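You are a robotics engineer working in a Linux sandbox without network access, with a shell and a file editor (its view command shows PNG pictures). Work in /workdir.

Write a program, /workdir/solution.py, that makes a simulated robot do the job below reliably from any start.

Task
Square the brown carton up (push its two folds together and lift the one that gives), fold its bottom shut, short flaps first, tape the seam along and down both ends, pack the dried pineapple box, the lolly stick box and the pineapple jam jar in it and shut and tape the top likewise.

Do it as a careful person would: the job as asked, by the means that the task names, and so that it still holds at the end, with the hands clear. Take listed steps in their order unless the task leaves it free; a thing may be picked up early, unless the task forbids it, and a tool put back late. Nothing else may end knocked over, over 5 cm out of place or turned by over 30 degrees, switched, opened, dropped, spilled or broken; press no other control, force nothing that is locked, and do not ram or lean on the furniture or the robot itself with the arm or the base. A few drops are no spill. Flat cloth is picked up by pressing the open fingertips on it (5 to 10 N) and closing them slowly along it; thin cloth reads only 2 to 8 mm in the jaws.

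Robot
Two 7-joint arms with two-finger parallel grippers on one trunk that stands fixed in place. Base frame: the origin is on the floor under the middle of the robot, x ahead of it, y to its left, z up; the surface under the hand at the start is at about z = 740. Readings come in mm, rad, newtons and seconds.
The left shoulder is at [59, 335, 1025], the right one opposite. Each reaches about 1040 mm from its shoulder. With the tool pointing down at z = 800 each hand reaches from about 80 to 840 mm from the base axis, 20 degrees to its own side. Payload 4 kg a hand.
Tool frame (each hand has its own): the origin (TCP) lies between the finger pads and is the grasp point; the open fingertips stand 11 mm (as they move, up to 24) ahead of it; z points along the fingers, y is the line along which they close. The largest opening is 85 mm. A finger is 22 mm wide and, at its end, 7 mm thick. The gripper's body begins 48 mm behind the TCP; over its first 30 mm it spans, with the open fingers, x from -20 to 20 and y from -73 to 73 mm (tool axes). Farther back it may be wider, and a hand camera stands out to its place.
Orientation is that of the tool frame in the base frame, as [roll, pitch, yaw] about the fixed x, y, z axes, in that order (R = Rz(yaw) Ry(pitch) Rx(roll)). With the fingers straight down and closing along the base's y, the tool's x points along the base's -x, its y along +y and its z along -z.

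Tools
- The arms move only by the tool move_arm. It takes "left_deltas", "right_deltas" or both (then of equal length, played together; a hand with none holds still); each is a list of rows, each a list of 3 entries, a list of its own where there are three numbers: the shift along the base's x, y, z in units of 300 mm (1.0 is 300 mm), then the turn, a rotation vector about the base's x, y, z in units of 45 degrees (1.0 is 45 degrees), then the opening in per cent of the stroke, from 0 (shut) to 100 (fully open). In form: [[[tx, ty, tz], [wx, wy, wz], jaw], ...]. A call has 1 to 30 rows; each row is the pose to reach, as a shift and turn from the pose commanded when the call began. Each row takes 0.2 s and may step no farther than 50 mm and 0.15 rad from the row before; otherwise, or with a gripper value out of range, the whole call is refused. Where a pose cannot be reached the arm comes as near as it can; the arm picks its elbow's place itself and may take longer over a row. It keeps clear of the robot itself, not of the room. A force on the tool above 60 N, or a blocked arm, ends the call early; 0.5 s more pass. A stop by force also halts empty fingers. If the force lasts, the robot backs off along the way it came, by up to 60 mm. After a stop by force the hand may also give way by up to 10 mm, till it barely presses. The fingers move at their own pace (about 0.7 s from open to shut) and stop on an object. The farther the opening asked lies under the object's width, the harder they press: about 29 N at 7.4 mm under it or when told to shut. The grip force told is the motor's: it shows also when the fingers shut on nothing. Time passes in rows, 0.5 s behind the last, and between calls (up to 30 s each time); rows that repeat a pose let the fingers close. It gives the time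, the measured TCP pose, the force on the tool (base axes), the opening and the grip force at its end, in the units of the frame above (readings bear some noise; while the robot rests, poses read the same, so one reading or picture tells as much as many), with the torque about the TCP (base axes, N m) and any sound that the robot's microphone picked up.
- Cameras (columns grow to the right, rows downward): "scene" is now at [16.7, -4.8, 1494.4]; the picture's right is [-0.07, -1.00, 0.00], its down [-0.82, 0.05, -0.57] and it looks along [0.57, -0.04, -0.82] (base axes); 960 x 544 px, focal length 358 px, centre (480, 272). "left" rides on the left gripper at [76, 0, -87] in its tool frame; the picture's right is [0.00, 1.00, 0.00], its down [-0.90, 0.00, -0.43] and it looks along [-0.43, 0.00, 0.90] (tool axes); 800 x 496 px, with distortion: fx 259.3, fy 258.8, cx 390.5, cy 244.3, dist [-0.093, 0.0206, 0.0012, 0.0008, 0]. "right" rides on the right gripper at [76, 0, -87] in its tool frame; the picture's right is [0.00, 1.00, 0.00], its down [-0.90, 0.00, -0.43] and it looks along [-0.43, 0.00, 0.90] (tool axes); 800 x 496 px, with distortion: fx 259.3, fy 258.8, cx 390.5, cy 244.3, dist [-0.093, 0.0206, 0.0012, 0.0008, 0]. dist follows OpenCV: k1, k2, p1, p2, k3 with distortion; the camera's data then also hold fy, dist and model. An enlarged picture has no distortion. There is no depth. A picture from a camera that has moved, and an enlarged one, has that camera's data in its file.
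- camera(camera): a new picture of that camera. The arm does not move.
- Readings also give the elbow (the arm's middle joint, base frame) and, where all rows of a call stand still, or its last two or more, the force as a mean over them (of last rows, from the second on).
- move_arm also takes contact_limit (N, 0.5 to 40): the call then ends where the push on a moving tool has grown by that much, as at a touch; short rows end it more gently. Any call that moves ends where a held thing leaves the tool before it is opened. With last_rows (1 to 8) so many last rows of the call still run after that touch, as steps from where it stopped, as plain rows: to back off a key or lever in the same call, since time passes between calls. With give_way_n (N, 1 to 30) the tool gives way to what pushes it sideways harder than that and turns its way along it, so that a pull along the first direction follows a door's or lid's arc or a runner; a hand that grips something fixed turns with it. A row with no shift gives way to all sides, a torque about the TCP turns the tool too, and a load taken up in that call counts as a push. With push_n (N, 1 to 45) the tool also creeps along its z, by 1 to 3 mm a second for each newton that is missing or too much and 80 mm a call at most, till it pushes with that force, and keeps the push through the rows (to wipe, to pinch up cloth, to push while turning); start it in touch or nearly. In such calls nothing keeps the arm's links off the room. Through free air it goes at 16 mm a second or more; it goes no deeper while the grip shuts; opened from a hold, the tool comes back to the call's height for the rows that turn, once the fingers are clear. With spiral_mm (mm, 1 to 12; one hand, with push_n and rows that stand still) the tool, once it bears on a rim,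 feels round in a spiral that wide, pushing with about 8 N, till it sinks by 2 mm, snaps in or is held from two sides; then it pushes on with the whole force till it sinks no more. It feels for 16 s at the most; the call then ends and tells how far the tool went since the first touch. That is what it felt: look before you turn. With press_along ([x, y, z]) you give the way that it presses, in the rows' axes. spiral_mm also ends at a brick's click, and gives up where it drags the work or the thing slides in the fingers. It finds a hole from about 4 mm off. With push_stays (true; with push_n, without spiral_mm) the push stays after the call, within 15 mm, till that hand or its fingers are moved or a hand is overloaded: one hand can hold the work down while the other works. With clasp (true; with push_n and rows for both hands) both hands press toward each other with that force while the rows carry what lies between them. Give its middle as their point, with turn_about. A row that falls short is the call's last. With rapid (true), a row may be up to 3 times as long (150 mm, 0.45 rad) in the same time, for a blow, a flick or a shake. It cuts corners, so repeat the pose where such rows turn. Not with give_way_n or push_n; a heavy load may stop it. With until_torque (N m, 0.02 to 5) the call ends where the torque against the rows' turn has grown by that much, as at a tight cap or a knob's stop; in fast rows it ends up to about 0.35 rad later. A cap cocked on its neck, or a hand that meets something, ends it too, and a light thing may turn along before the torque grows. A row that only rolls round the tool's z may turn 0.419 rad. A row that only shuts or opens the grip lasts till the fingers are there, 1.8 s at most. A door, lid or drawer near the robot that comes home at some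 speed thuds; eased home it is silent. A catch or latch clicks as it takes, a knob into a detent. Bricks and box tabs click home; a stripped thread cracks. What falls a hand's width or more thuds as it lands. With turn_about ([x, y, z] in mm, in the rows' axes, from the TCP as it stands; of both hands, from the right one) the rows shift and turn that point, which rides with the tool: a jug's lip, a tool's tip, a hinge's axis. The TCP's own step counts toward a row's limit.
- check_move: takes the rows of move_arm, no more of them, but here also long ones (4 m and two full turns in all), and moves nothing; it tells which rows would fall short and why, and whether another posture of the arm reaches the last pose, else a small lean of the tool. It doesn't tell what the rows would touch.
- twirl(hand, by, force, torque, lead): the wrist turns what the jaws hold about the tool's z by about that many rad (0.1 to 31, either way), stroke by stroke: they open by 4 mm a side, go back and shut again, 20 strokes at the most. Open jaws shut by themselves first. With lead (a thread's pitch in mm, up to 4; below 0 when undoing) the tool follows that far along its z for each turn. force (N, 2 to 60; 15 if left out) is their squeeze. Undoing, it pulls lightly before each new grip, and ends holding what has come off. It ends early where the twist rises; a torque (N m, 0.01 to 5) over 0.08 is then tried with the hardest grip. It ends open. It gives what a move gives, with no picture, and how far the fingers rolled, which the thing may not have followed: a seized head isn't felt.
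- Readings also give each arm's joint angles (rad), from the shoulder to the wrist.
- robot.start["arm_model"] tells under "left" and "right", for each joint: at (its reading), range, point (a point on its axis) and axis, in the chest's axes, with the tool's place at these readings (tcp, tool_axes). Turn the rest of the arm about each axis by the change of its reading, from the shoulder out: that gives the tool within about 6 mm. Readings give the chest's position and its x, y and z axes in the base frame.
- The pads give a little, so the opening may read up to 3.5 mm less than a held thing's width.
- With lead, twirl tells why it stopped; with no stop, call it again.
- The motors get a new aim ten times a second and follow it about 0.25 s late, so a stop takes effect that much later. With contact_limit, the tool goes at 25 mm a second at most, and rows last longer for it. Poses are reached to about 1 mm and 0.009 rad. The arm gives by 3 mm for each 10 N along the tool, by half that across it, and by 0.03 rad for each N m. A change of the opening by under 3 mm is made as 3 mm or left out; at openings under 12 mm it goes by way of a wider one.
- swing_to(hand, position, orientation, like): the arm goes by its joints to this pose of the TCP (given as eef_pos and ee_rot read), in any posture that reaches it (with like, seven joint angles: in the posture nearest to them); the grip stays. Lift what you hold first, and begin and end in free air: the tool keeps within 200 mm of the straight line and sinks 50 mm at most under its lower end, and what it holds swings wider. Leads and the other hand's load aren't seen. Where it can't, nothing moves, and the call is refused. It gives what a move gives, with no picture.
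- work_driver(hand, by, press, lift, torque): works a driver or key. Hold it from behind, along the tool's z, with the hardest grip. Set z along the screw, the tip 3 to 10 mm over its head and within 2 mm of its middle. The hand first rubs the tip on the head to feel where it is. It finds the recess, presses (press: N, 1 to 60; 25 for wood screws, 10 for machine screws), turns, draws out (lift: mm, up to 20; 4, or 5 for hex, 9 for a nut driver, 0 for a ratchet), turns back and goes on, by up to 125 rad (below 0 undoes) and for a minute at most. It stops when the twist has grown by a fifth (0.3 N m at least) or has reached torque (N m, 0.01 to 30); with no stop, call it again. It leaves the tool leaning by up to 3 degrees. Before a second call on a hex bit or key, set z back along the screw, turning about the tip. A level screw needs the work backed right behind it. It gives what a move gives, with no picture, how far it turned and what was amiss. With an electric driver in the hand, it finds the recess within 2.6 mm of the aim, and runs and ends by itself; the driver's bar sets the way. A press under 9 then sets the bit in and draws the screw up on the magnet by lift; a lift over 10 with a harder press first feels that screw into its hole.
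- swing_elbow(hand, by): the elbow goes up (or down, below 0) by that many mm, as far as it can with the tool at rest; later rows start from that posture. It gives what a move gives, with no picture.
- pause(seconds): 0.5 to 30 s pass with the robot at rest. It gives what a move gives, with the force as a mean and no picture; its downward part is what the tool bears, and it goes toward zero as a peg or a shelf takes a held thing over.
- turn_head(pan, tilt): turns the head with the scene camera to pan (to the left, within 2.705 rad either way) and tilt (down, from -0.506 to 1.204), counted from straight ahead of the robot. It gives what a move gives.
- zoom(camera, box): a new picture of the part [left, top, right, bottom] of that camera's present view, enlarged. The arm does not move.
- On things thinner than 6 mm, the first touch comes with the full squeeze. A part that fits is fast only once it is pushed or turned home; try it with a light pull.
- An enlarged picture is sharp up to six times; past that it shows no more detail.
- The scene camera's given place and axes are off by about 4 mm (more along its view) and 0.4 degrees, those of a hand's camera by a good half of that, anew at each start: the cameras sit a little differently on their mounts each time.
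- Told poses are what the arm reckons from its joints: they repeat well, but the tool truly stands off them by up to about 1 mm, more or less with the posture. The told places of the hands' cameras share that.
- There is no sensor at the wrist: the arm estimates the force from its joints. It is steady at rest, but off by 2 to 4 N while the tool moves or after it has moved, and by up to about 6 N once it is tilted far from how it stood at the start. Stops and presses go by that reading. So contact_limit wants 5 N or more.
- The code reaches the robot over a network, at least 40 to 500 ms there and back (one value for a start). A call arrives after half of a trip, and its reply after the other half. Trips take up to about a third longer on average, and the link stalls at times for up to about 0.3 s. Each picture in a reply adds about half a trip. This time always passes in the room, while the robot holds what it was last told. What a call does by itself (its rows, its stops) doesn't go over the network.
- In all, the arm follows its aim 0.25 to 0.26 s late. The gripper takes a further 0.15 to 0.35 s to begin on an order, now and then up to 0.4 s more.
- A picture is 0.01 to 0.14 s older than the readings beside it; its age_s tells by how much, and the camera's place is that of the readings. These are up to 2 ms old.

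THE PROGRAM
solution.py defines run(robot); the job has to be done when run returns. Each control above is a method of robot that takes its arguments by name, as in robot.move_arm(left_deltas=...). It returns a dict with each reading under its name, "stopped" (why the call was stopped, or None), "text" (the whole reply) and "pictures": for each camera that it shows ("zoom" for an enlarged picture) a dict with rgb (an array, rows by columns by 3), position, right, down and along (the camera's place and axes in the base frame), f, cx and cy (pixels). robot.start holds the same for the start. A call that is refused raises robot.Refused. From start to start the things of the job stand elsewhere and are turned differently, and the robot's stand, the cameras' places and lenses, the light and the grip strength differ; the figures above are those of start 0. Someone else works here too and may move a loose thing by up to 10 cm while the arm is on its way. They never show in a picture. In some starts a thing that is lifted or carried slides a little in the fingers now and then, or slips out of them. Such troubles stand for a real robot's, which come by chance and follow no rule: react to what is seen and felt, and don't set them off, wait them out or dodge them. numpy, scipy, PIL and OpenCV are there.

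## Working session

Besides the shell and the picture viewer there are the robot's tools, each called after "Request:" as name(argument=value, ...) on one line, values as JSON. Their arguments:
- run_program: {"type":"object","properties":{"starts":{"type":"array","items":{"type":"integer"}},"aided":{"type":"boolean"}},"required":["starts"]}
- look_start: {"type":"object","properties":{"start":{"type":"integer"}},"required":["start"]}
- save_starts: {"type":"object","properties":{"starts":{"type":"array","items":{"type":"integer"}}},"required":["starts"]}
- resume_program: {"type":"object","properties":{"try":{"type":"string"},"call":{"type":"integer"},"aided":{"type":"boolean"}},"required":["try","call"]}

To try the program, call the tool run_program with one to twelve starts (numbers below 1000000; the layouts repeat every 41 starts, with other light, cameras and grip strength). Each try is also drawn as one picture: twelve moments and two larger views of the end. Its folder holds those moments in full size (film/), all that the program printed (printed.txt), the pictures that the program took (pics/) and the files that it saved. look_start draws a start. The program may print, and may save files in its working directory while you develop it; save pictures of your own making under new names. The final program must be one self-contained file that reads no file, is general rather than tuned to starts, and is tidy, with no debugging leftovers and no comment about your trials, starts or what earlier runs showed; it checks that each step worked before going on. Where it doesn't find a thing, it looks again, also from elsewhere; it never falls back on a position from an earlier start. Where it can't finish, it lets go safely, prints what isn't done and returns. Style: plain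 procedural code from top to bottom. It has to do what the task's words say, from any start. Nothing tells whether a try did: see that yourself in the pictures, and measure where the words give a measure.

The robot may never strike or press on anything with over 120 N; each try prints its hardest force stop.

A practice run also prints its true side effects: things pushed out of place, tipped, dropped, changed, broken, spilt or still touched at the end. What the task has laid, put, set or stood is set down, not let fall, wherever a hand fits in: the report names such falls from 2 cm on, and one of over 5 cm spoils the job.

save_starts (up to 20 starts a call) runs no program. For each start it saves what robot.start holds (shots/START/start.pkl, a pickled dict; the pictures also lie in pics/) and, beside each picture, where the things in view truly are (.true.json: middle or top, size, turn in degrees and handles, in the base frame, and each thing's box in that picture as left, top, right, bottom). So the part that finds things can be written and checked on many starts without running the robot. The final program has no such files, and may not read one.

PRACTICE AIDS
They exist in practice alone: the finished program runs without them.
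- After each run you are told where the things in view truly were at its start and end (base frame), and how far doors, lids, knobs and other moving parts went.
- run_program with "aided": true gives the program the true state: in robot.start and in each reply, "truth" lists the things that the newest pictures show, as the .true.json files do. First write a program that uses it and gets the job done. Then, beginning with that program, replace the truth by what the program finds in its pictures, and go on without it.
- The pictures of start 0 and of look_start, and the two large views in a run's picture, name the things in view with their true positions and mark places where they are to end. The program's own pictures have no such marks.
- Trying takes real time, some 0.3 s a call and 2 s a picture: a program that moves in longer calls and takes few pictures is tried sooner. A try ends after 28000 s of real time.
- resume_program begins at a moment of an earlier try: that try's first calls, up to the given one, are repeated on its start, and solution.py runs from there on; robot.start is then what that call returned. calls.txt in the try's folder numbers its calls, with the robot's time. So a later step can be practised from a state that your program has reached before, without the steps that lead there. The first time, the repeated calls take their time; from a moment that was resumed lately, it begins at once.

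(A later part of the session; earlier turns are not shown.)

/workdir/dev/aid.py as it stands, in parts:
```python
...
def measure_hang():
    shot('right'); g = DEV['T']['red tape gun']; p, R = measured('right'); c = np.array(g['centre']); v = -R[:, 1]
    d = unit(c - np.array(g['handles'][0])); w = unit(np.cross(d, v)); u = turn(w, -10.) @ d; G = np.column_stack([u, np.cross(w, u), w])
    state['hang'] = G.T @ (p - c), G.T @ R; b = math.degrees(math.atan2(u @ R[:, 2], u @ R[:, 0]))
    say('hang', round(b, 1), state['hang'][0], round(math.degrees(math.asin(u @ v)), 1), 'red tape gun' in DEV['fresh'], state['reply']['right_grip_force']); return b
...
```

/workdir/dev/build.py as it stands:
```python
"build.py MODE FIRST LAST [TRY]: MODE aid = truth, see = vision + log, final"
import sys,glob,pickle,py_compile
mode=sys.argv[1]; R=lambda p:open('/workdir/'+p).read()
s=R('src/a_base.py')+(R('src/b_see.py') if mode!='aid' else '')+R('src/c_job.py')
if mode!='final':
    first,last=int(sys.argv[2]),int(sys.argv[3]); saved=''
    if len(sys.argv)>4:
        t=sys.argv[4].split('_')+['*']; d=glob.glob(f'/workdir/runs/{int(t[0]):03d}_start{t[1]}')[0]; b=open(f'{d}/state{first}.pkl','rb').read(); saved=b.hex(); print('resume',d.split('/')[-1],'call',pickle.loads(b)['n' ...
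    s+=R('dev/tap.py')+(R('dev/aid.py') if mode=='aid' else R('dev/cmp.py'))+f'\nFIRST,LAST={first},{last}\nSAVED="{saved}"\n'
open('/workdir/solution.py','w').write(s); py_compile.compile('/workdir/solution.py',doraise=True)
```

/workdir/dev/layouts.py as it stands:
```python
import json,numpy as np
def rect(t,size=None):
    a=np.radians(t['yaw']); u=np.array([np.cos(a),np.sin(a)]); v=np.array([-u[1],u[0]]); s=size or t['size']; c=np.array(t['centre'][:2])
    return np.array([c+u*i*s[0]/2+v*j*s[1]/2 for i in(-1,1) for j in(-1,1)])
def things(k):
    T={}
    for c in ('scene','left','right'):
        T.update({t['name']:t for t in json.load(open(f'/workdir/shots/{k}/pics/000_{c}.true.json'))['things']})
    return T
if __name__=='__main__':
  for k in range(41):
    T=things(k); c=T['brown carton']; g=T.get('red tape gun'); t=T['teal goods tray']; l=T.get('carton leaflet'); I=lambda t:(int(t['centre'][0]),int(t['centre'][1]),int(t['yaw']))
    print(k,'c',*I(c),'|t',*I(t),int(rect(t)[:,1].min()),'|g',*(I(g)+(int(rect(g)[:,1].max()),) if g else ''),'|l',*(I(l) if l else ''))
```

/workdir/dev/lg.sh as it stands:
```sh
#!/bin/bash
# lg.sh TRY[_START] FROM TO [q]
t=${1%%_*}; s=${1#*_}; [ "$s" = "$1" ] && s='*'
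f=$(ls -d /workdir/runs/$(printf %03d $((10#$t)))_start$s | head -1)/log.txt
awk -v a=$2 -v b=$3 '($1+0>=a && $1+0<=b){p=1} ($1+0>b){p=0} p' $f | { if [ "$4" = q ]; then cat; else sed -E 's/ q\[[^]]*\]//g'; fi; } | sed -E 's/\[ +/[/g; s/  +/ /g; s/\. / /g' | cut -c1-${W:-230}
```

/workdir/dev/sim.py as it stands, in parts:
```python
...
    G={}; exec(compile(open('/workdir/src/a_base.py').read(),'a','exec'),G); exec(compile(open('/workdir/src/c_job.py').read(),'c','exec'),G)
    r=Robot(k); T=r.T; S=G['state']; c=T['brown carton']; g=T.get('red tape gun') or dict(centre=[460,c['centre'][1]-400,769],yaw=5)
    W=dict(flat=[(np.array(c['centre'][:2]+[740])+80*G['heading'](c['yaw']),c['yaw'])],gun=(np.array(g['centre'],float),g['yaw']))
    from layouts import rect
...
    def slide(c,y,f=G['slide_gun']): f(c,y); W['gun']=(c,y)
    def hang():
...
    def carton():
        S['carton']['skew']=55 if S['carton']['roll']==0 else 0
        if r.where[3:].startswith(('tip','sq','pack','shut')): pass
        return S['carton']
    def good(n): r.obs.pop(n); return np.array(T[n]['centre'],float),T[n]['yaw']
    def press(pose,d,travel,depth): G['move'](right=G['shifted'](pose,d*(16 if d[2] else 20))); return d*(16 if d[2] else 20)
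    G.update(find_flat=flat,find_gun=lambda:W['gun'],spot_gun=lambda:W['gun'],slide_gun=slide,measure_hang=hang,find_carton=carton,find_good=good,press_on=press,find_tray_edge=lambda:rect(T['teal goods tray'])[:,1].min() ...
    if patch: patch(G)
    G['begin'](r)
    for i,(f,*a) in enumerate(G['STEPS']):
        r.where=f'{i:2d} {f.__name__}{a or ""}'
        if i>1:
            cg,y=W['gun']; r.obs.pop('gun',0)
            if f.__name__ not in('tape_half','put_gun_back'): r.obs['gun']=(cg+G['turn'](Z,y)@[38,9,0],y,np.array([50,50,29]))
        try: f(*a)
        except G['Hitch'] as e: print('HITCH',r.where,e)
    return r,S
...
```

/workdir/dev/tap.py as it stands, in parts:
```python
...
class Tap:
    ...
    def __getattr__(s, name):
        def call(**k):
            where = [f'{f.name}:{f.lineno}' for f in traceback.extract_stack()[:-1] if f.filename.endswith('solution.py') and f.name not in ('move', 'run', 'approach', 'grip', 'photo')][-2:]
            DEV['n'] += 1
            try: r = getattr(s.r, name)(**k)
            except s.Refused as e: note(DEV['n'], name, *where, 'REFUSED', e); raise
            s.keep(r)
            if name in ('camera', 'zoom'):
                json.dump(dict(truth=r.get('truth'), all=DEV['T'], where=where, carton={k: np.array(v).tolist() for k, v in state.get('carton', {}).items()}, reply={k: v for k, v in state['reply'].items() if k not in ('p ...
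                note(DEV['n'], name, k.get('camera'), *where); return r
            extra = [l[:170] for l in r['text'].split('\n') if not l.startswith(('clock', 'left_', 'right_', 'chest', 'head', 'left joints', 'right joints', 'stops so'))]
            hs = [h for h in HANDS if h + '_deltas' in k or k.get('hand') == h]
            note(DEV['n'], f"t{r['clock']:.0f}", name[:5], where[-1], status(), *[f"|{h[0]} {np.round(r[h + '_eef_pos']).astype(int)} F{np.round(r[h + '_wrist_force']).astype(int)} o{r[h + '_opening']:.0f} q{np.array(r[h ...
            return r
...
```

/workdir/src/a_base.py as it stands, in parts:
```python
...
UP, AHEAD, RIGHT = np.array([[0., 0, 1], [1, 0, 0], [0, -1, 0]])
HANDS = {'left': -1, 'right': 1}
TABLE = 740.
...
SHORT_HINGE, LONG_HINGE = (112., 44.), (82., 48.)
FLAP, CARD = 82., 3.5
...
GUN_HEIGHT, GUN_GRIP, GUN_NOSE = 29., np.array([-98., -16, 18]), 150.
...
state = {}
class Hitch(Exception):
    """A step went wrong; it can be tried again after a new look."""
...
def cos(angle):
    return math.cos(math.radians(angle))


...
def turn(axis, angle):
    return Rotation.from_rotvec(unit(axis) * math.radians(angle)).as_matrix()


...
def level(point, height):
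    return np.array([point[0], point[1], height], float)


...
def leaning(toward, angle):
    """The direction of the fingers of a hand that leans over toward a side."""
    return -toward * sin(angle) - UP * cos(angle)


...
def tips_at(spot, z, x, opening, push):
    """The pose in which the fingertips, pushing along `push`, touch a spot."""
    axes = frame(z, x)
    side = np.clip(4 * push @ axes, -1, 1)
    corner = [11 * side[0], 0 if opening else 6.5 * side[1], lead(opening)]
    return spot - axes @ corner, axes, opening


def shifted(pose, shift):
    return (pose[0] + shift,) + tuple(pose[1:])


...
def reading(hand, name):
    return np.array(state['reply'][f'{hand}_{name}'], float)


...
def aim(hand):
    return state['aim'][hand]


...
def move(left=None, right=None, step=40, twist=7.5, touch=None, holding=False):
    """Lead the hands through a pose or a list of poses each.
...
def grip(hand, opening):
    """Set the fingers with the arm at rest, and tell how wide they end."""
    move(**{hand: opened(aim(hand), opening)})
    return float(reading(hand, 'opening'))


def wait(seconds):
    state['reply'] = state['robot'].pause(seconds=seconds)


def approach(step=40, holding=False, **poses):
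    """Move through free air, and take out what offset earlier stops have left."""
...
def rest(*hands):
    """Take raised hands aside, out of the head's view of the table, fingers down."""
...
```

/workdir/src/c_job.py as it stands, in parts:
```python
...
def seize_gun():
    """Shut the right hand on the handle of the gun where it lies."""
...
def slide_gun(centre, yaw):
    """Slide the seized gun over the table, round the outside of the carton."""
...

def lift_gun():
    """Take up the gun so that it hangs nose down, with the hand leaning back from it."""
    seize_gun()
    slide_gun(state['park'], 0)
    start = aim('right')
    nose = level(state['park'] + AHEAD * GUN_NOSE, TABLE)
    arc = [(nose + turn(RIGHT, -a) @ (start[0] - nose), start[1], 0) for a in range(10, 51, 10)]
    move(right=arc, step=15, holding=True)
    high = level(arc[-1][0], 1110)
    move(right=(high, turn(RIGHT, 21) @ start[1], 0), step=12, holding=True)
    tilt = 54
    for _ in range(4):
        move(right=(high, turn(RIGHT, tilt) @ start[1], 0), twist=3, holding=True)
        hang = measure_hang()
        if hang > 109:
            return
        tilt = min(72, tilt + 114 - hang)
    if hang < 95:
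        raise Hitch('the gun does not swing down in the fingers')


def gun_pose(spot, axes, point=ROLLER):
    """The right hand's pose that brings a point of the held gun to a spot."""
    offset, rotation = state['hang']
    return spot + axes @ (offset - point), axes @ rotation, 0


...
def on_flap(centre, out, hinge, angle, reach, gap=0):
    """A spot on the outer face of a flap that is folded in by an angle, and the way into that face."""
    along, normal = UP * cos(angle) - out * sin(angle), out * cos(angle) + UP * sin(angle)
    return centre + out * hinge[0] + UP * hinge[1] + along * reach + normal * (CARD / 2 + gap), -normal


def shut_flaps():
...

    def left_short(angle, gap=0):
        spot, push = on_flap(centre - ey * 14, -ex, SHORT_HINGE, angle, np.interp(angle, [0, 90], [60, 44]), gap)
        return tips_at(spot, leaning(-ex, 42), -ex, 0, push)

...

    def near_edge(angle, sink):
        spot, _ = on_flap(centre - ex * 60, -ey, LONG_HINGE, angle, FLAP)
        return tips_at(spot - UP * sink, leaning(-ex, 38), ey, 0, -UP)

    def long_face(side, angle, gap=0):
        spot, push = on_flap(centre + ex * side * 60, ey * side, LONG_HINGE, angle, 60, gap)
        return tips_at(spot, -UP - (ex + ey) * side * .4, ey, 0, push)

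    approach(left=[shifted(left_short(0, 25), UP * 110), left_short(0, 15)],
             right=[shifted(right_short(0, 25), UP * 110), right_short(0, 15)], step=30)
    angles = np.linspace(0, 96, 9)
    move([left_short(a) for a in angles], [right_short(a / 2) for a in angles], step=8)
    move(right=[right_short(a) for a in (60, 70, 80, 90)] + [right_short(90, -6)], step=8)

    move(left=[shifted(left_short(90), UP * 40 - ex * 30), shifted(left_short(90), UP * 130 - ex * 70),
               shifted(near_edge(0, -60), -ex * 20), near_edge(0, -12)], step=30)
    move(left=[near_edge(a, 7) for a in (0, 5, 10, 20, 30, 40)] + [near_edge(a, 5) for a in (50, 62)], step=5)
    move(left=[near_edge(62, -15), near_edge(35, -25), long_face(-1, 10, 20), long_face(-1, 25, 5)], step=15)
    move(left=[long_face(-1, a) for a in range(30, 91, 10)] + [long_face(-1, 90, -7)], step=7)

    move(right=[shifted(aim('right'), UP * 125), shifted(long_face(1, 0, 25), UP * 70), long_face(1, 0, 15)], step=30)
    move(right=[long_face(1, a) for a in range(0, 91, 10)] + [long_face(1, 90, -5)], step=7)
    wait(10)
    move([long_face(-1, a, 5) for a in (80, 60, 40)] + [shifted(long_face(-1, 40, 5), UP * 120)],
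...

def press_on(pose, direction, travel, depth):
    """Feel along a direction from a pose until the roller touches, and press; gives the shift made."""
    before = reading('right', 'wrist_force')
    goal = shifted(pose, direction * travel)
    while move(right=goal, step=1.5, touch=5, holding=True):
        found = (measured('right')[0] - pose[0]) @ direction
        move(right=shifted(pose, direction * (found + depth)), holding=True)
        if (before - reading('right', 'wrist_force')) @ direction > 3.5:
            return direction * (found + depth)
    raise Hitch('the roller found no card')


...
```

View /workdir/runs/040_start40/pics/077_zoom.png

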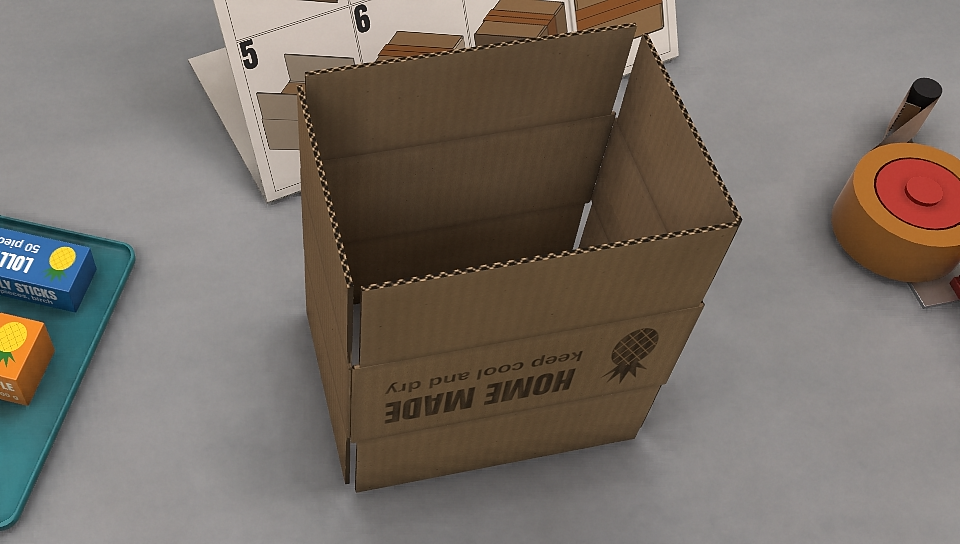

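```bash
cd /workdir && python3 - <<'EOF'
s=open('src/c_job.py').read()
old=s[s.index("    def left_short(angle"):s.index("    def near_edge(")]
new='''    def short_face(side, angle, gap=0):
        spot, push = on_flap(centre - ey * 6, ex * side, SHORT_HINGE, angle, np.interp(angle, [0, 90], [60, 44]), gap)
        return tips_at(spot, leaning(ex * side, 42 if side < 0 else 30), ex * side, 0, push)

    def both_shorts(angle, gap=0):
        spot, _ = on_flap(centre + ey * 53, ex, SHORT_HINGE, angle, np.interp(angle, [0, 90], [58, 69.5]), gap)
        return tips_at(spot - ex * 42.5, -UP, ey, 85, -UP)

'''
s=s.replace(old,new)
old=s[s.index("    approach(left=[shifted(left_short(0, 25)"):s.index("               shifted(near_edge(0, -60)")]
new='''    approach(step=30, **{hand: [shifted(short_face(side, 0, 25), UP * 110), short_face(side, 0, 15)]
                         for hand, side in HANDS.items()})
    move(step=8, **{hand: [short_face(side, a) for a in np.linspace(0, 96, 9)] for hand, side in HANDS.items()})
    move(right=[short_face(1, a, 4) for a in (75, 55, 35)] + [shifted(short_face(1, 35, 4), UP * 70)], step=15)
    move(right=[shifted(both_shorts(30, 6), UP * 70), both_shorts(30, 6)], step=15)
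    move(right=[both_shorts(a) for a in range(40, 91, 10)] + [both_shorts(90, -6)], step=8)

    move(left=[shifted(short_face(-1, 90), UP * 40 - ex * 30), shifted(short_face(-1, 90), UP * 130 - ex * 70),
'''
s=s.replace(old,new)
open('src/c_job.py','w').write(s)
EOF
sed -n 1,200p dev/sim.py | head -90; timeout 500 python3 dev/sim.py 40 2>&1 | tail -30
```

```text
"offline run of the motion with ideal perception: tracks postures by IK, checks reach and hand-vs-room clearance"
import sys,pickle,math,json,numpy as np
from scipy.spatial.transform import Rotation as Rot
sys.path.insert(0,'/workdir/dev')
from layouts import things
np.set_printoptions(precision=2,suppress=True,linewidth=200)
Z=np.array([0,0,1.]); unit=lambda v:np.asarray(v,float)/np.linalg.norm(v)
exec(open('/workdir/dev/k2.py').read())
SW=np.radians(np.arange(-110,111,2.))
def boxpts(x0,x1,y,z0,z1): return [(a,b,c) for a in np.linspace(x0,x1,3) for b in np.linspace(-y,y,5) for c in np.linspace(z0,z1,3)]
def handpts(w):
    P=[]; t=math.sqrt(57**2-(w/2-5.8)**2)-32.7
    for z,x,ys in ((t,11,(7,33,49.5)),(-5,11,(14,39,55)),(-22,14,(33,58,60)),(-38,19,(48,64,75)),(-62,19,(62,66,75)),(-90,19,(62,68,75))):
        y=np.interp(w,[0,52,85],ys); P+=[(a,b,z) for a in(-x,x) for b in(-y,y)]
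    return np.array(P+boxpts(-55,-30,28,-120,-84)+boxpts(64,100,14,-115,-84)+boxpts(36,82,47,-170,-140)+boxpts(-38,38,38,-300,-100))
def dist(P,c,yaw,half):
    a=math.radians(yaw); R=np.array([[math.cos(a),-math.sin(a),0],[math.sin(a),math.cos(a),0],[0,0,1]]); q=abs((P-c)@R)-half
    return (np.linalg.norm(np.maximum(q,0),axis=1)+np.minimum(q.max(1),0)).min()
class Refused(Exception): pass
class Robot:
    Refused=Refused
    def __init__(s,k):
        s.start=pickle.load(open(f'/workdir/shots/{k}/start.pkl','rb')); s.st={k:v for k,v in s.start.items() if k!='pictures'}; s.st.update(text='',stopped=None)
        s.T=things(k); s.log={}; s.rows=0; s.calls=0; s.obs={n:(np.array(t['centre']),t['yaw'],np.array(t['size'])/2) for n,t in s.T.items() if 'carton' not in n and 'gun' not in n}; s.where=''
    def note(s,key,v,info=''):
        key=(s.where,key)
        if v<s.log.get(key,(1e9,))[0]: s.log[key]=(v,info)
    def go(s,h,p,R,w,q0=None):
        q0=np.array(s.st[h+'_joint angles']) if q0 is None else np.array(q0); best=None
        for f in (1,-1):
            q,m,E,d=postures(h,p,R,SW,f); c=((q-q0)**2).sum(1)+np.maximum(.15-m,0)**2*60+.004*SW**2; i=np.nanargmin(c)
            if best is None or c[i]<best[0]: best=c[i],q[i],m[i],d
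        _,q,m,d=best; line=sys._getframe(3).f_lineno,sys._getframe(4).f_lineno
        s.note(h[0]+' margin',m,f'{line} d{d:.0f} {q}'); s.note(h[0]+' jump',-abs(q-q0)[3:].max(),f'{line} {q0}->{q}')
        s.st[h+'_joint angles']=q.tolist(); s.st[h+'_eef_pos']=list(p); s.st[h+'_ee_rot']=list(Rot.from_matrix(R).as_euler('xyz')); s.st[h+'_opening']=w
        P=p+handpts(w)@R.T; s.note(h[0]+' table',P[24:,2].min()-740,line); setattr(s,h,P)
        for n,o in s.obs.items(): s.note(h[0]+' '+n,dist(P,*o),line)
    def move_arm(s,**k):
        s.calls+=1; H=[h for h in('left','right') if h+'_deltas' in k]; base={h:(np.array(s.st[h+'_eef_pos']),Rot.from_euler('xyz',s.st[h+'_ee_rot'])) for h in H}; last={h:(np.zeros(3),Rot.identity()) for h in H}
        json.dumps(k); n=len(k[H[0]+'_deltas']); assert 1<=n<=30; s.rows+=n+2.5
        for i in range(n):
            for h in H:
                t,w,j=k[h+'_deltas'][i]; p=np.array(t)*300; r=Rot.from_rotvec(np.array(w)*math.pi/4)
                assert np.linalg.norm(p-last[h][0])<=50 and (r*last[h][1].inv()).magnitude()<=.15 and 0<=j<=100,(h,p,j); last[h]=p,r
                s.go(h,base[h][0]+p,(r*base[h][1]).as_matrix(),j*.85)
            if hasattr(s,'left') and hasattr(s,'right') and np.linalg.norm(s.left[0]-s.right[0])<400: s.note('hands',np.linalg.norm(s.left[:,None]-s.right,axis=2).min(),sys._getframe(2).f_lineno)
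        if 'right' in H and s.st['right_opening']==0 and 'gun' in sys._getframe(3).f_code.co_name: s.st['right_opening']=22
        return dict(s.st)
    def swing_to(s,hand,position,orientation,like=None):
        s.calls+=1; s.rows+=10; json.dumps([position,orientation,like]); s.go(hand,np.array(position),Rot.from_euler('xyz',orientation).as_matrix(),s.st[hand+'_opening'],like); s.note(hand[0]+' swing z',position[2]-1000); return dict(s.st)
    def pause(s,seconds): s.rows+=seconds*5; return dict(s.st)
    def turn_head(s,pan,tilt): return dict(s.st)
def play(k,beta=112,patch=None):
    G={}; exec(compile(open('/workdir/src/a_base.py').read(),'a','exec'),G); exec(compile(open('/workdir/src/c_job.py').read(),'c','exec'),G)
    r=Robot(k); T=r.T; S=G['state']; c=T['brown carton']; g=T.get('red tape gun') or dict(centre=[460,c['centre'][1]-400,769],yaw=5)
    W=dict(flat=[(np.array(c['centre'][:2]+[740])+80*G['heading'](c['yaw']),c['yaw'])],gun=(np.array(g['centre'],float),g['yaw']))
    from layouts import rect
    def flat(): return W['flat'].pop() if W['flat'] else (G['level'](S['station']+G['RIGHT']*47+[10,0,0],740),-90)
    def slide(c,y,f=G['slide_gun']): f(c,y); W['gun']=(c,y)
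    def hang():
        u=np.array([G['cos'](beta),0,G['sin'](beta)]); v=np.array([0,-1,0]); S['hang']=np.array([-121,-16,0.]),np.array([u,v,np.cross(u,v)]); return beta
    def carton():
        S['carton']['skew']=55 if S['carton']['roll']==0 else 0
        if r.where[3:].startswith(('tip','sq','pack','shut')): pass
        return S['carton']
    def good(n): r.obs.pop(n); return np.array(T[n]['centre'],float),T[n]['yaw']
    def press(pose,d,travel,depth): G['move'](right=G['shifted'](pose,d*(16 if d[2] else 20))); return d*(16 if d[2] else 20)
    G.update(find_flat=flat,find_gun=lambda:W['gun'],spot_gun=lambda:W['gun'],slide_gun=slide,measure_hang=hang,find_carton=carton,find_good=good,press_on=press,find_tray_edge=lambda:rect(T['teal goods tray'])[:,1].min())
    if patch: patch(G)
    G['begin'](r)
    for i,(f,*a) in enumerate(G['STEPS']):
        r.where=f'{i:2d} {f.__name__}{a or ""}'
        if i>1:
            cg,y=W['gun']; r.obs.pop('gun',0)
            if f.__name__ not in('tape_half','put_gun_back'): r.obs['gun']=(cg+G['turn'](Z,y)@[38,9,0],y,np.array([50,50,29]))
        try: f(*a)
        except G['Hitch'] as e: print('HITCH',r.where,e)
    return r,S
if __name__=='__main__':
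    for k in map(int,sys.argv[1:]):
        r,S=play(k); print('layout',k,S['station'],'calls',r.calls,'time',r.rows/5)
        for (w,key),(v,info) in r.log.items():
            lim=.1 if 'margin' in key else -.5 if 'jump' in key else 0 if 'swing' in key else 15 if key=='hands' else 6
            if v<lim and not('tray' in key and 'pack' in w and v>1): print('  ',w,key,round(v,2),info)
layout 40 [ 430. -200.  740.] calls 285 time 803.9
    4 shut_end r margin 0.1 (315, 416) d681 [-0.15  0.77 -0.22  0.78 -0.23  1.95 -0.02]
    4 shut_end hands 9.14 307
    6 spin r margin 0.03 (258, 421) d705 [ 0.2   0.92 -0.04  0.58 -0.06  2.02 -0.24]
    8 tip_over[180] l swing z -28.7 
    9 tip_over[270] l jump -0.82 (195, 217) [ 0.61  0.09  0.    2.29 -1.46  0.16 -0.3 ]->[ 1.06  0.15  0.39  2.31 -2.28  0.18  0.38]
   10 pack['dried pineapple box'] l pineapple jam jar -2.48 (385, 76)
   11 pack['lolly stick box'] l teal goods tray -0.97 (185, 387)
   13 shut_end hands 9.14 307
```

```bash
cd /workdir && python3 dev/build.py aid 4 5 40_40
```

```text
resume 040_start40 call 56
```

Request:
resume_program(try="040_start40", call=56, aided=true)

```text
start 40: the program ran to its end; ended at 243 s after 34 calls; force stops 0; side effects: order gun is still touched; picture: runs/041_start40/film.png
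truly, at the start (base frame, mm): brown carton middle [392.0, -122.0, 742.0], turned -51.0 degrees; dried pineapple box middle [513.0, 178.0, 764.0], turned 63.0 degrees; brown carton inside top [359.0, -148.0, 823.0], turned -51.0 degrees; lolly stick box middle [589.0, 140.0, 759.0], turned 63.0 degrees; pineapple jam jar middle [442.0, 214.0, 774.0], turned 63.0 degrees; brown carton back wall middle [491.0, -247.0, 751.0], turned to 178.0 degrees (shut 90.0, open 0.0); brown carton back bottom flap middle [422.0, -302.0, 751.0], turned to 0.0 degrees (shut 90.0, open 0.0); teal goods tray middle [518.0, 176.0, 745.0], turned 63.0 degrees; brown carton back top flap middle [561.0, -191.0, 751.0], turned to 0.0 degrees (shut 90.0, open 0.0); brown carton left top flap middle [439.0, -45.0, 748.0], turned to 0.0 degrees (shut 90.0, open 0.0); brown carton front bottom flap middle [322.0, -177.0, 742.0], turned to 0.0 degrees (shut 90.0, open 0.0); carton leaflet middle [764.0, -257.0, 873.0], turned -77.0 degrees; brown carton left wall middle [373.0, -98.0, 748.0], turned to 2.0 degrees (shut 90.0, open 0.0); brown carton left bottom flap middle [306.0, -151.0, 748.0], turned to 0.0 degrees (shut 90.0, open 0.0); brown carton front top flap middle [461.0, -66.0, 742.0], turned to 0.0 degrees (shut 90.0, open 0.0); red tape gun middle [432.0, -537.0, 769.0], turned 24.0 degrees
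truly, at the end (base frame, mm): brown carton middle [350.0, -188.0, 869.0], turned -98.0 degrees; dried pineapple box middle [513.0, 178.0, 764.0], turned 63.0 degrees; brown carton inside top [431.0, -200.0, 911.0], turned -98.0 degrees; lolly stick box middle [589.0, 140.0, 759.0], turned 63.0 degrees; pineapple jam jar middle [442.0, 214.0, 774.0], turned 63.0 degrees; red tape gun middle [591.0, -598.0, 1074.0], turned 0.0 degrees; brown carton right wall middle [415.0, -308.0, 869.0], turned to 91.9 degrees (shut 90.0, open 0.0); brown carton right bottom flap middle [420.0, -267.0, 914.0], turned to 88.7 degrees (shut 90.0, open 0.0); brown carton back bottom flap middle [481.0, -202.0, 942.0], turned to 52.2 degrees (shut 90.0, open 0.0)
truly, parts that move: brown carton back wall turns from 90 (shut) to 0 (open) degrees: 178 at the start, 49.6 to 178 on the way, 88.1 at the end; brown carton back bottom flap turns from 90 (shut) to 0 (open) degrees: 0 at the start, 0 to 90 on the way, 52.2 at the end; brown carton back top flap turns from 90 (shut) to 0 (open) degrees: 0 at the start, -0.3 to 9.2 on the way, -0.3 at the end; brown carton left top flap turns from 90 (shut) to 0 (open) degrees: 0 at the start, 0 to 0 on the way, -0 at the end; brown carton front bottom flap turns from 90 (shut) to 0 (open) degrees: 0 at the start, 0 to 90 on the way, 52.4 at the end; brown carton left wall turns from 90 (shut) to 0 (open) degrees: 2 at the start, 2 to 130.4 on the way, 91.9 at the end; brown carton left bottom flap turns from 90 (shut) to 0 (open) degrees: 0 at the start, 0 to 93.5 on the way, 88.7 at the end; brown carton front top flap turns from 90 (shut) to 0 (open) degrees: 0 at the start, -2.2 to 1 on the way, 0.8 at the end
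== 4 shut_end  call 56 t150 C[ 429.5 -200.   869. ] y-90 t90 p90
== 5 tape_half  call 72 t217 C[ 431.5 -197.   869. ] y-98 t90 p92 bb52 fb52 lb89 rb89
hang 78.1 [-120.3  -17.8    1.5] 0.4 True 38.0
hang 90.8 [-120.2  -16.2   -2. ] 0.9 True 37.8
hang 90.9 [-120.   -16.    -2.8] 1.0 True 38.4
hang 90.9 [-120.1  -15.9   -2.7] 1.0 True 38.2
HITCH the gun does not swing down in the fingers
```

```bash
cd /workdir && dev/lg.sh 41 57 92 | cut -c1-170
```

```text
57 zoom scene find_carton:762 zoom_on:741
58 t156 move_ shut_flaps:543 C[429.5 -200 869 ] y-90 t90 p90 |l [424 -46 984] F[-2 -2 -1] o0 |r [423 -350 989] F[0 -2 1] o0
59 t160 move_ shut_flaps:545 C[428.5 -200.5 869 ] y-90 t90 p89 lb91 rb93 |l [424 -127 938] F[-2 -2 2] o0 |r [423 -270 939] F[1 -2 5] o0
60 t163 move_ shut_flaps:546 C[429.5 -200 869 ] y-89 t90 p88 lb92 rb46 |r [423 -308 1046] F[0 -1 0] o0
61 t167 move_ shut_flaps:547 C[431 -200 869.] y-88 t90 p88 lb92 rb46 |r [482 -245 981] F[1 0 1] o85
62 t170 move_ shut_flaps:548 C[431.5 -199 869 ] y-88 t90 p88 lb94 rb93 |r [483 -199 922] F[1 0 4] o85
63 t175 move_ shut_flaps:550 C[431.5 -199 869 ] y-88 t90 p88 lb93 rb93 |l [346 -131 1034] F[-2 0 -1] o0
64 t181 move_ shut_flaps:552 C[432 -199 869.] y-88 t90 p88 fb61 lb93 rb93 |l [418 -130 978] F[-4 3 4] o0
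65 t184 move_ shut_flaps:553 C[431.5 -199 869 ] y-88 t90 p88 fb29 lb93 rb94 |l [348 -137 993] F[-2 -1 -1] o0
66 t188 move_ shut_flaps:554 C[447 -198 868.5] y-90 t90 p89 bt9 fb90 lb92 rb93 |l [408 -138 944] F[-5 -2 7] o0
67 t191 move_ shut_flaps:556 C[449 -197.5 869 ] y-90 t90 p89 fb90 lb90 rb90 |r [547 -267 1016] F[1 -3 37] o0
68 t196 move_ shut_flaps:557 C[431.5 -197.5 869 ] y-98 t90 p92 bb90 fb90 lb90 rb90 |r [451 -263 944] F[4 1 7] o0
69 t207 pause wait:190 C[431.5 -197.5 869 ] y-98 t90 p92 bb90 fb90 lb90 rb90
70 t210 move_ shut_flaps:559 C[431.5 -197 869 ] y-98 t90 p92 bb52 fb52 lb89 rb89 |l [362 -138 1108] F[-1 -1 -2] o0 |r [496 -261 1107] F[1 1 3] o0
71 t214 move_ rest:237 C[431.5 -197 869 ] y-98 t90 p92 bb52 fb52 lb89 rb89 |l [440 446 1103] F[-1 -1 -2] o0 |r [440 -446 1103] F[-1 2 0] o0
72 t217 swing take_posture:222 C[431.5 -197 869 ] y-98 t90 p92 bb52 fb52 lb89 rb89 |l [440 446 1103] F[-1 -1 -1] o0
== 5 tape_half call 72 t217 C[431.5 -197 869 ] y-98 t90 p92 bb52 fb52 lb89 rb89
73 zoom scene spot_gun:749 zoom_on:741
74 t219 move_ look_from_above:744 C[431.5 -197 869 ] y-98 t90 p92 bb52 fb52 lb89 rb89 |r [491 -598 1012] F[0 -2 -1] o0
75 camera right look_from_above:744 shot:737
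gun {'name': 'red tape gun', 'centre': [450.0, -598.0, 769.0], 'size': [307.0, 125.0, 58.0], 'yaw': 0.0, 'tilt': 0, 'foot_top_z': [740.0, 798.0], 'handles': [[356.0, -616
76 t221 move_ seize_gun:255 C[431.5 -197 869 ] y-98 t90 p92 bb52 fb52 lb89 rb89 |r [352 -614 857] F[0 0 2] o61
77 t224 move_ seize_gun:256 C[431.5 -197 869 ] y-98 t90 p92 bb52 fb52 lb89 rb89 |r [352 -614 787] F[-1 -1 2] o61
78 t226 move_ seize_gun:258 C[431.5 -197 869 ] y-98 t90 p92 bb52 fb52 lb89 rb89 |r [352 -614 787] F[-1 1 2] o22
79 t227 move_ slide_gun:269 C[431.5 -197 869 ] y-98 t90 p92 bb52 fb52 lb89 rb89 |r [352 -616 787] F[0 1 3] o22
80 t231 move_ lift_gun:306 C[431.5 -197 869 ] y-98 t90 p92 bb52 fb52 lb89 rb89 |r [476 -616 960] F[0 0 -2] o22
81 t234 move_ lift_gun:308 C[431.5 -197 869 ] y-98 t90 p92 bb52 fb52 lb89 rb89 |r [477 -616 1110] F[-1 -1 -4] o22
82 t238 move_ lift_gun:311 C[431.5 -197 869 ] y-98 t90 p92 bb52 fb52 lb89 rb89 |r [476 -616 1109] F[-2 -1 -5] o22
83 camera right measure_hang:755 shot:737
hang 78.1 [-120.3 -17.8 1.5] 0.4 True 38.0
84 t240 move_ lift_gun:311 C[431.5 -197 869 ] y-98 t90 p92 bb52 fb52 lb89 rb89 |r [477 -616 1110] F[-4 -1 -5] o22
85 camera right measure_hang:755 shot:737
hang 90.8 [-120.2 -16.2 -2 ] 0.9 True 37.8
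86 t241 move_ lift_gun:311 C[431.5 -197 869 ] y-98 t90 p92 bb52 fb52 lb89 rb89 |r [477 -616 1110] F[-4 -2 -5] o22
87 camera right measure_hang:755 shot:737
hang 90.9 [-120 -16 -2.8] 1.0 True 38.4
88 t242 move_ lift_gun:311 C[431.5 -197 869 ] y-98 t90 p92 bb52 fb52 lb89 rb89 |r [477 -616 1110] F[-4 -1 -5] o22
89 camera right measure_hang:755 shot:737
hang 90.9 [-120.1 -15.9 -2.7] 1.0 True 38.2
HITCH the gun does not swing down in the fingers
90 camera scene
```

View /workdir/runs/041_start40/film.png

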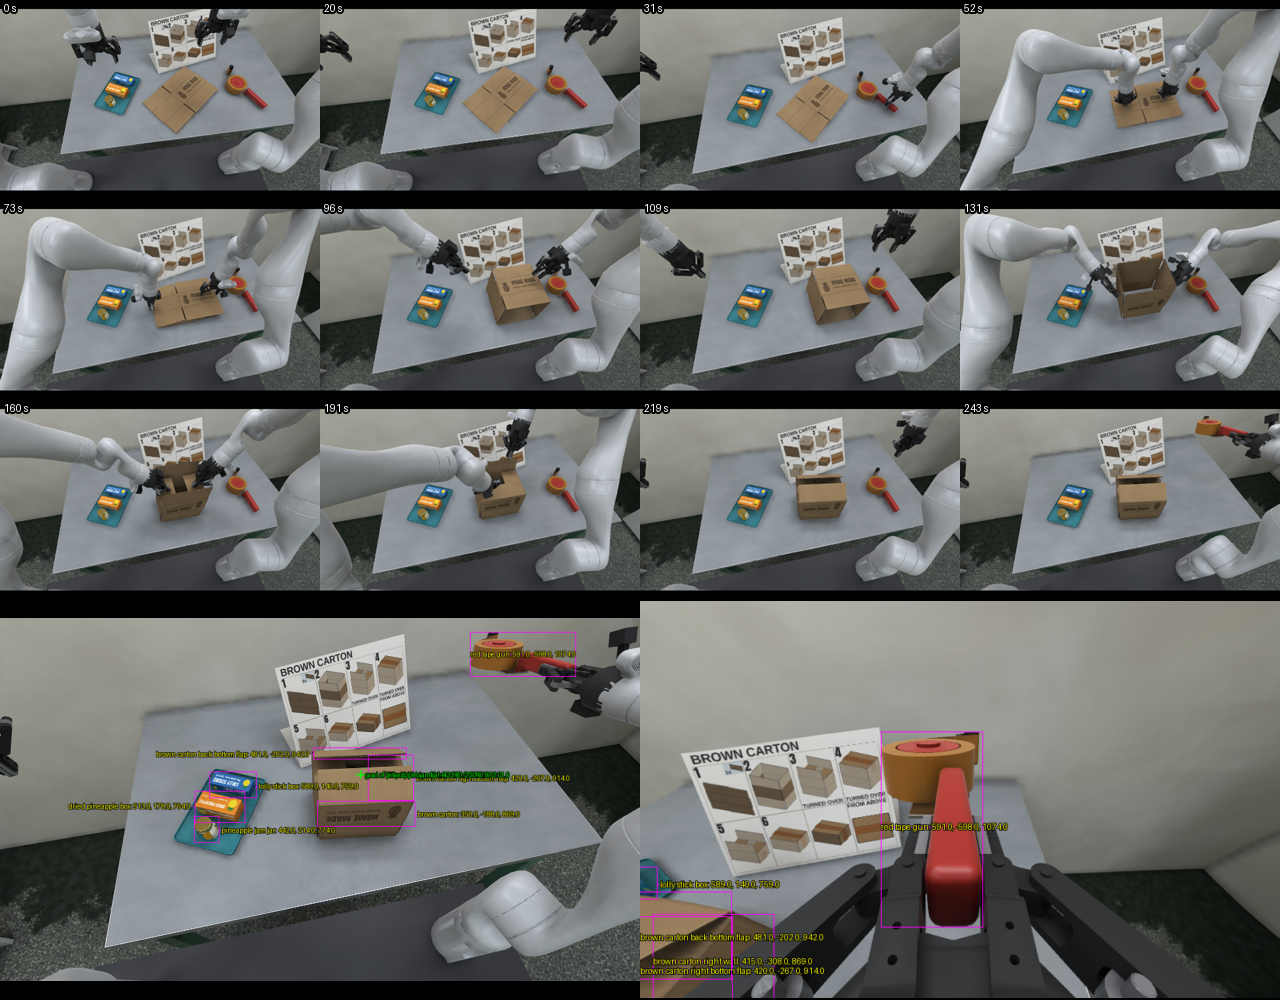

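```bash
cd /workdir && python3 - <<'EOF'
s=open('src/c_job.py').read()
old=s[s.index("    def near_edge("):s.index("    approach(step=30, **{hand: [shifted(short_face")]
new='''    def long_edge(side, angle, sink):
        spot, _ = on_flap(centre + ex * side * 60, ey * side, LONG_HINGE, angle, FLAP, -CARD / 2 * cos(angle))
        return tips_at(spot - UP * sink, leaning(ex * side, 38), ey, 0, -UP)

    def edge_press(side, last):
        return [long_edge(side, a, np.interp(a, [40, 60], [7, 5])) for a in (0, 5, 10, 20, 30, 40, 50, 60, 70, 80, last)]

    def near_face(angle, gap=0):
        spot, push = on_flap(centre - ex * 60, -ey, LONG_HINGE, angle, 60, gap)
        return tips_at(spot, -UP + (ex + ey) * .4, ey, 0, push)

'''
s=s.replace(old,new)
old=s[s.index("               shifted(near_edge(0, -60)"):s.index("def press_on")]
new='''               shifted(long_edge(-1, 0, -60), -ex * 20), long_edge(-1, 0, -12)], step=30)
    move(left=edge_press(-1, 86), step=6)
    move(left=[long_edge(-1, 80, -10), long_edge(-1, 55, -15), long_edge(-1, 35, -20), near_face(30, 15)], step=15)
    move(left=[near_face(a) for a in range(40, 91, 10)] + [near_face(90, -7)], step=8)

    move(right=[shifted(aim('right'), UP * 135), long_edge(1, 0, -50), long_edge(1, 0, -12)], step=30)
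    move(right=edge_press(1, 90), step=6)
    wait(10)
    move([near_face(a, 5) for a in (80, 60, 40)] + [shifted(near_face(40, 5), UP * 120)],
         [long_edge(1, a, -8) for a in (85, 65, 45)] + [long_edge(1, 45, -120)], step=15)
    rest(*HANDS)


'''
s=s.replace(old,new)
old=s[s.index("def lift_gun"):s.index("def gun_pose")]
new='''def lift_gun():
    """Take up the gun and let it swing nose down in an eased grip, the hand leaning back from it."""
    seize_gun()
    slide_gun(state['park'], 0)
    if reading('right', 'grip_force') > 26:
        grip('right', reading('right', 'opening') - 1)
    start, axes, eased = aim('right')
    nose = level(state['park'] + AHEAD * GUN_NOSE, TABLE)
    arc = [(nose + turn(RIGHT, -a) @ (start - nose), axes, eased) for a in range(10, 51, 10)]
    move(right=arc, step=15, holding=True)
    high = level(arc[-1][0], 1110)
    move(right=(high, turn(RIGHT, 21) @ axes, eased), step=12, holding=True)
    tilt = 54
    for _ in range(4):
        move(right=(high, turn(RIGHT, tilt) @ axes, eased), twist=3, holding=True)
        hang = measure_hang()
        if hang > 109:
            break
        tilt = min(76, tilt + 114 - hang)
    grip('right', 0)
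    if hang < 95:
        raise Hitch('the gun does not swing down in the fingers')


'''
s=s.replace(old,new)
open('src/c_job.py','w').write(s)
t=open('dev/tap.py').read()
t=t.replace("o{r[h + '_opening']:.0f} q","o{r[h + '_opening']:.1f}/{r[h + '_grip_force']:.0f} q")
open('dev/tap.py','w').write(t)
t=open('dev/sim.py').read()
t=t.replace("s.st[h+'_opening']=w\n","s.st[h+'_opening']=w; s.st[h+'_grip_force']=20\n")
open('dev/sim.py','w').write(t)
EOF
timeout 500 python3 dev/sim.py 40 2>&1 | tail -30; python3 dev/build.py aid 4 7 40_40
```

```text
layout 40 [ 430. -200.  740.] calls 292 time 812.7
    4 shut_end hands 9.14 313
    6 spin r margin 0.03 (261, 427) d705 [ 0.2   0.92 -0.04  0.58 -0.06  2.02 -0.24]
    8 tip_over[180] l swing z -28.7 
    9 tip_over[270] l jump -0.82 (195, 220) [ 0.61  0.09  0.    2.29 -1.46  0.16 -0.3 ]->[ 1.06  0.15  0.39  2.31 -2.28  0.18  0.38]
   10 pack['dried pineapple box'] l pineapple jam jar -2.48 (391, 76)
   11 pack['lolly stick box'] l teal goods tray -0.97 (185, 393)
   13 shut_end hands 9.14 313
resume 040_start40 call 56
```

Request:
resume_program(try="040_start40", call=56, aided=true)

```text
start 40: the program ran to its end; ended at 241 s after 29 calls; force stops 0; side effects: order gun is still touched; picture: runs/042_start40/film.png
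truly, at the start (base frame, mm): brown carton middle [392.0, -122.0, 742.0], turned -51.0 degrees; dried pineapple box middle [513.0, 178.0, 764.0], turned 63.0 degrees; brown carton inside top [359.0, -148.0, 823.0], turned -51.0 degrees; lolly stick box middle [589.0, 140.0, 759.0], turned 63.0 degrees; pineapple jam jar middle [442.0, 214.0, 774.0], turned 63.0 degrees; brown carton back wall middle [491.0, -247.0, 751.0], turned to 178.0 degrees (shut 90.0, open 0.0); brown carton back bottom flap middle [422.0, -302.0, 751.0], turned to 0.0 degrees (shut 90.0, open 0.0); teal goods tray middle [518.0, 176.0, 745.0], turned 63.0 degrees; brown carton back top flap middle [561.0, -191.0, 751.0], turned to 0.0 degrees (shut 90.0, open 0.0); brown carton left top flap middle [439.0, -45.0, 748.0], turned to 0.0 degrees (shut 90.0, open 0.0); brown carton front bottom flap middle [322.0, -177.0, 742.0], turned to 0.0 degrees (shut 90.0, open 0.0); carton leaflet middle [764.0, -257.0, 873.0], turned -77.0 degrees; brown carton left wall middle [373.0, -98.0, 748.0], turned to 2.0 degrees (shut 90.0, open 0.0); brown carton left bottom flap middle [306.0, -151.0, 748.0], turned to 0.0 degrees (shut 90.0, open 0.0); brown carton front top flap middle [461.0, -66.0, 742.0], turned to 0.0 degrees (shut 90.0, open 0.0); red tape gun middle [432.0, -537.0, 769.0], turned 24.0 degrees
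truly, at the end (base frame, mm): brown carton middle [349.0, -199.0, 869.0], turned -90.0 degrees; dried pineapple box middle [513.0, 178.0, 764.0], turned 63.0 degrees; lolly stick box middle [589.0, 140.0, 759.0], turned 63.0 degrees; pineapple jam jar middle [442.0, 214.0, 774.0], turned 63.0 degrees; red tape gun middle [474.0, -601.0, 910.0], turned -11.0 degrees; brown carton right wall middle [432.0, -312.0, 869.0], turned to 88.6 degrees (shut 90.0, open 0.0); brown carton right bottom flap middle [433.0, -271.0, 914.0], turned to 88.3 degrees (shut 90.0, open 0.0); brown carton right top flap middle [432.0, -312.0, 784.0], turned to -0.0 degrees (shut 90.0, open 0.0); brown carton back bottom flap middle [481.0, -201.0, 942.0], turned to 52.2 degrees (shut 90.0, open 0.0); brown carton front bottom flap middle [382.0, -198.0, 942.0], turned to 52.3 degrees (shut 90.0, open 0.0)
truly, parts that move: brown carton back wall turns from 90 (shut) to 0 (open) degrees: 178 at the start, 90.4 to 178 on the way, 91.4 at the end; brown carton back bottom flap turns from 90 (shut) to 0 (open) degrees: 0 at the start, 0 to 90.3 on the way, 52.2 at the end; brown carton back top flap turns from 90 (shut) to 0 (open) degrees: 0 at the start, 0 to 3 on the way, 1.9 at the end; brown carton left top flap turns from 90 (shut) to 0 (open) degrees: 0 at the start, 0 to 0 on the way, -0 at the end; brown carton front bottom flap turns from 90 (shut) to 0 (open) degrees: 0 at the start, 0 to 90.4 on the way, 52.3 at the end; brown carton left wall turns from 90 (shut) to 0 (open) degrees: 2 at the start, 2 to 89.6 on the way, 88.6 at the end; brown carton left bottom flap turns from 90 (shut) to 0 (open) degrees: 0 at the start, 0 to 94.1 on the way, 88.3 at the end; brown carton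 front top flap turns from 90 (shut) to 0 (open) degrees: 0 at the start, -1 to 0.9 on the way, 0 at the end
== 4 shut_end  call 56 t150 C[ 429.5 -200.   869. ] y-90 t90 p90
== 5 tape_half  call 74 t221 C[ 431. -200.  869.] y-90 t90 p89 bb52 fb52 lb88 rb88
HITCH stopped in row 8 (right hand): the held thing left the tool
```

```bash
cd /workdir; dev/lg.sh 42 64 92 | cut -c1-200
```

```text
64 t182 move_ shut_flaps:558 C[430 -200 869.] y-89 t90 p88 fb83 lb94 rb94 |l [429 -130 949] F[-2 -1 2] o0.0/29
65 t183 move_ shut_flaps:558 C[430 -200 869.] y-89 t90 p88 fb86 lb94 rb94 |l [430 -130 945] F[-2 0 3] o0.0/30
66 t186 move_ shut_flaps:559 C[430 -200 869.] y-89 t90 p88 fb44 lb94 rb94 |l [344 -138 997] F[-2 -2 -1] o0.0/29
67 t190 move_ shut_flaps:560 C[431 -200 869.] y-89 t90 p88 fb90 lb94 rb94 |l [410 -137 943] F[-3 0 6] o0.0/29
68 t193 move_ shut_flaps:562 C[432 -200 869.] y-89 t90 p88 bt3 fb90 lb90 rb90 |r [511 -270 1033] F[-1 -2 2] o0.0/31
69 t200 move_ shut_flaps:563 C[433 -199.5 869 ] y-89 t90 p88 bb84 bt3 fb90 lb90 rb90 |r [430 -270 948] F[1 -1 3] o0.0/31
70 t201 move_ shut_flaps:563 C[432.5 -199.5 869 ] y-89 t90 p88 bb90 bt3 fb90 lb90 rb90 |r [429 -270 940] F[1 0 8] o0.0/30
71 t211 pause wait:190 C[432.5 -199.5 869 ] y-89 t90 p88 bb90 bt3 fb90 lb90 rb90
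72 t215 move_ shut_flaps:565 C[431 -200 869.] y-90 t90 p89 bb52 fb52 lb88 rb88 |l [362 -138 1107] F[-1 0 -1] o0.0/29 |r [453 -270 1119] F[0 -2 3] o0.0/31
73 t218 move_ rest:237 C[431 -200 869.] y-90 t90 p89 bb52 fb52 lb88 rb88 |l [440 446 1103] F[-3 -2 -1] o0.0/29 |r [440 -446 1103] F[0 1 0] o0.0/30
74 t221 swing take_posture:222 C[431 -200 869.] y-90 t90 p89 bb52 fb52 lb88 rb88 |l [441 446 1102] F[-2 0 0] o0.0/29
== 5 tape_half call 74 t221 C[431 -200 869.] y-90 t90 p89 bb52 fb52 lb88 rb88
75 zoom scene spot_gun:755 zoom_on:747
76 t224 move_ look_from_above:750 C[431 -200 869.] y-90 t90 p89 bb52 fb52 lb88 rb88 |r [491 -597 1012] F[-2 -1 1] o0.0/31
77 camera right look_from_above:750 shot:743
gun {'name': 'red tape gun', 'centre': [450.0, -598.0, 769.0], 'size': [307.0, 125.0, 58.0], 'yaw': 0.0, 'tilt': 0, 'foot_top_z': [740.0, 798.0], 'handles': [[356.0, -616.0, 769.0]]} True
78 t226 move_ seize_gun:255 C[431 -200 869.] y-90 t90 p89 bb52 fb52 lb88 rb88 |r [352 -614 858] F[0 1 0] o60.8/0
79 t230 move_ seize_gun:256 C[431 -200 869.] y-90 t90 p89 bb52 fb52 lb88 rb88 |r [352 -614 787] F[-1 0 2] o60.8/0
80 t232 move_ seize_gun:258 C[431 -200 869.] y-90 t90 p89 bb52 fb52 lb88 rb88 |r [352 -614 787] F[-1 0 2] o22.1/38
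81 t233 move_ slide_gun:269 C[431 -200 869.] y-90 t90 p89 bb52 fb52 lb88 rb88 |r [352 -617 787] F[0 0 -1] o22.1/38
82 t234 move_ lift_gun:304 C[431 -200 869.] y-90 t90 p89 bb52 fb52 lb88 rb88 |r [352 -617 787] F[-1 -1 1] o22.1/4
83 t238 move_ lift_gun:308 C[431 -200 869.] y-90 t90 p89 bb52 fb52 lb88 rb88 |r [477 -616 960] F[2 2 -2] o22.9/7
84 t241 move_ lift_gun:310 C[431 -200 869.] y-90 t90 p89 bb52 fb52 lb88 rb88 |r [477 -616 1048] F[0 2 -4] o22.1/4 stopped in row 8 (right hand): the held thing left the tool; the commanded pose is now
HITCH stopped in row 8 (right hand): the held thing left the tool
85 camera scene
```

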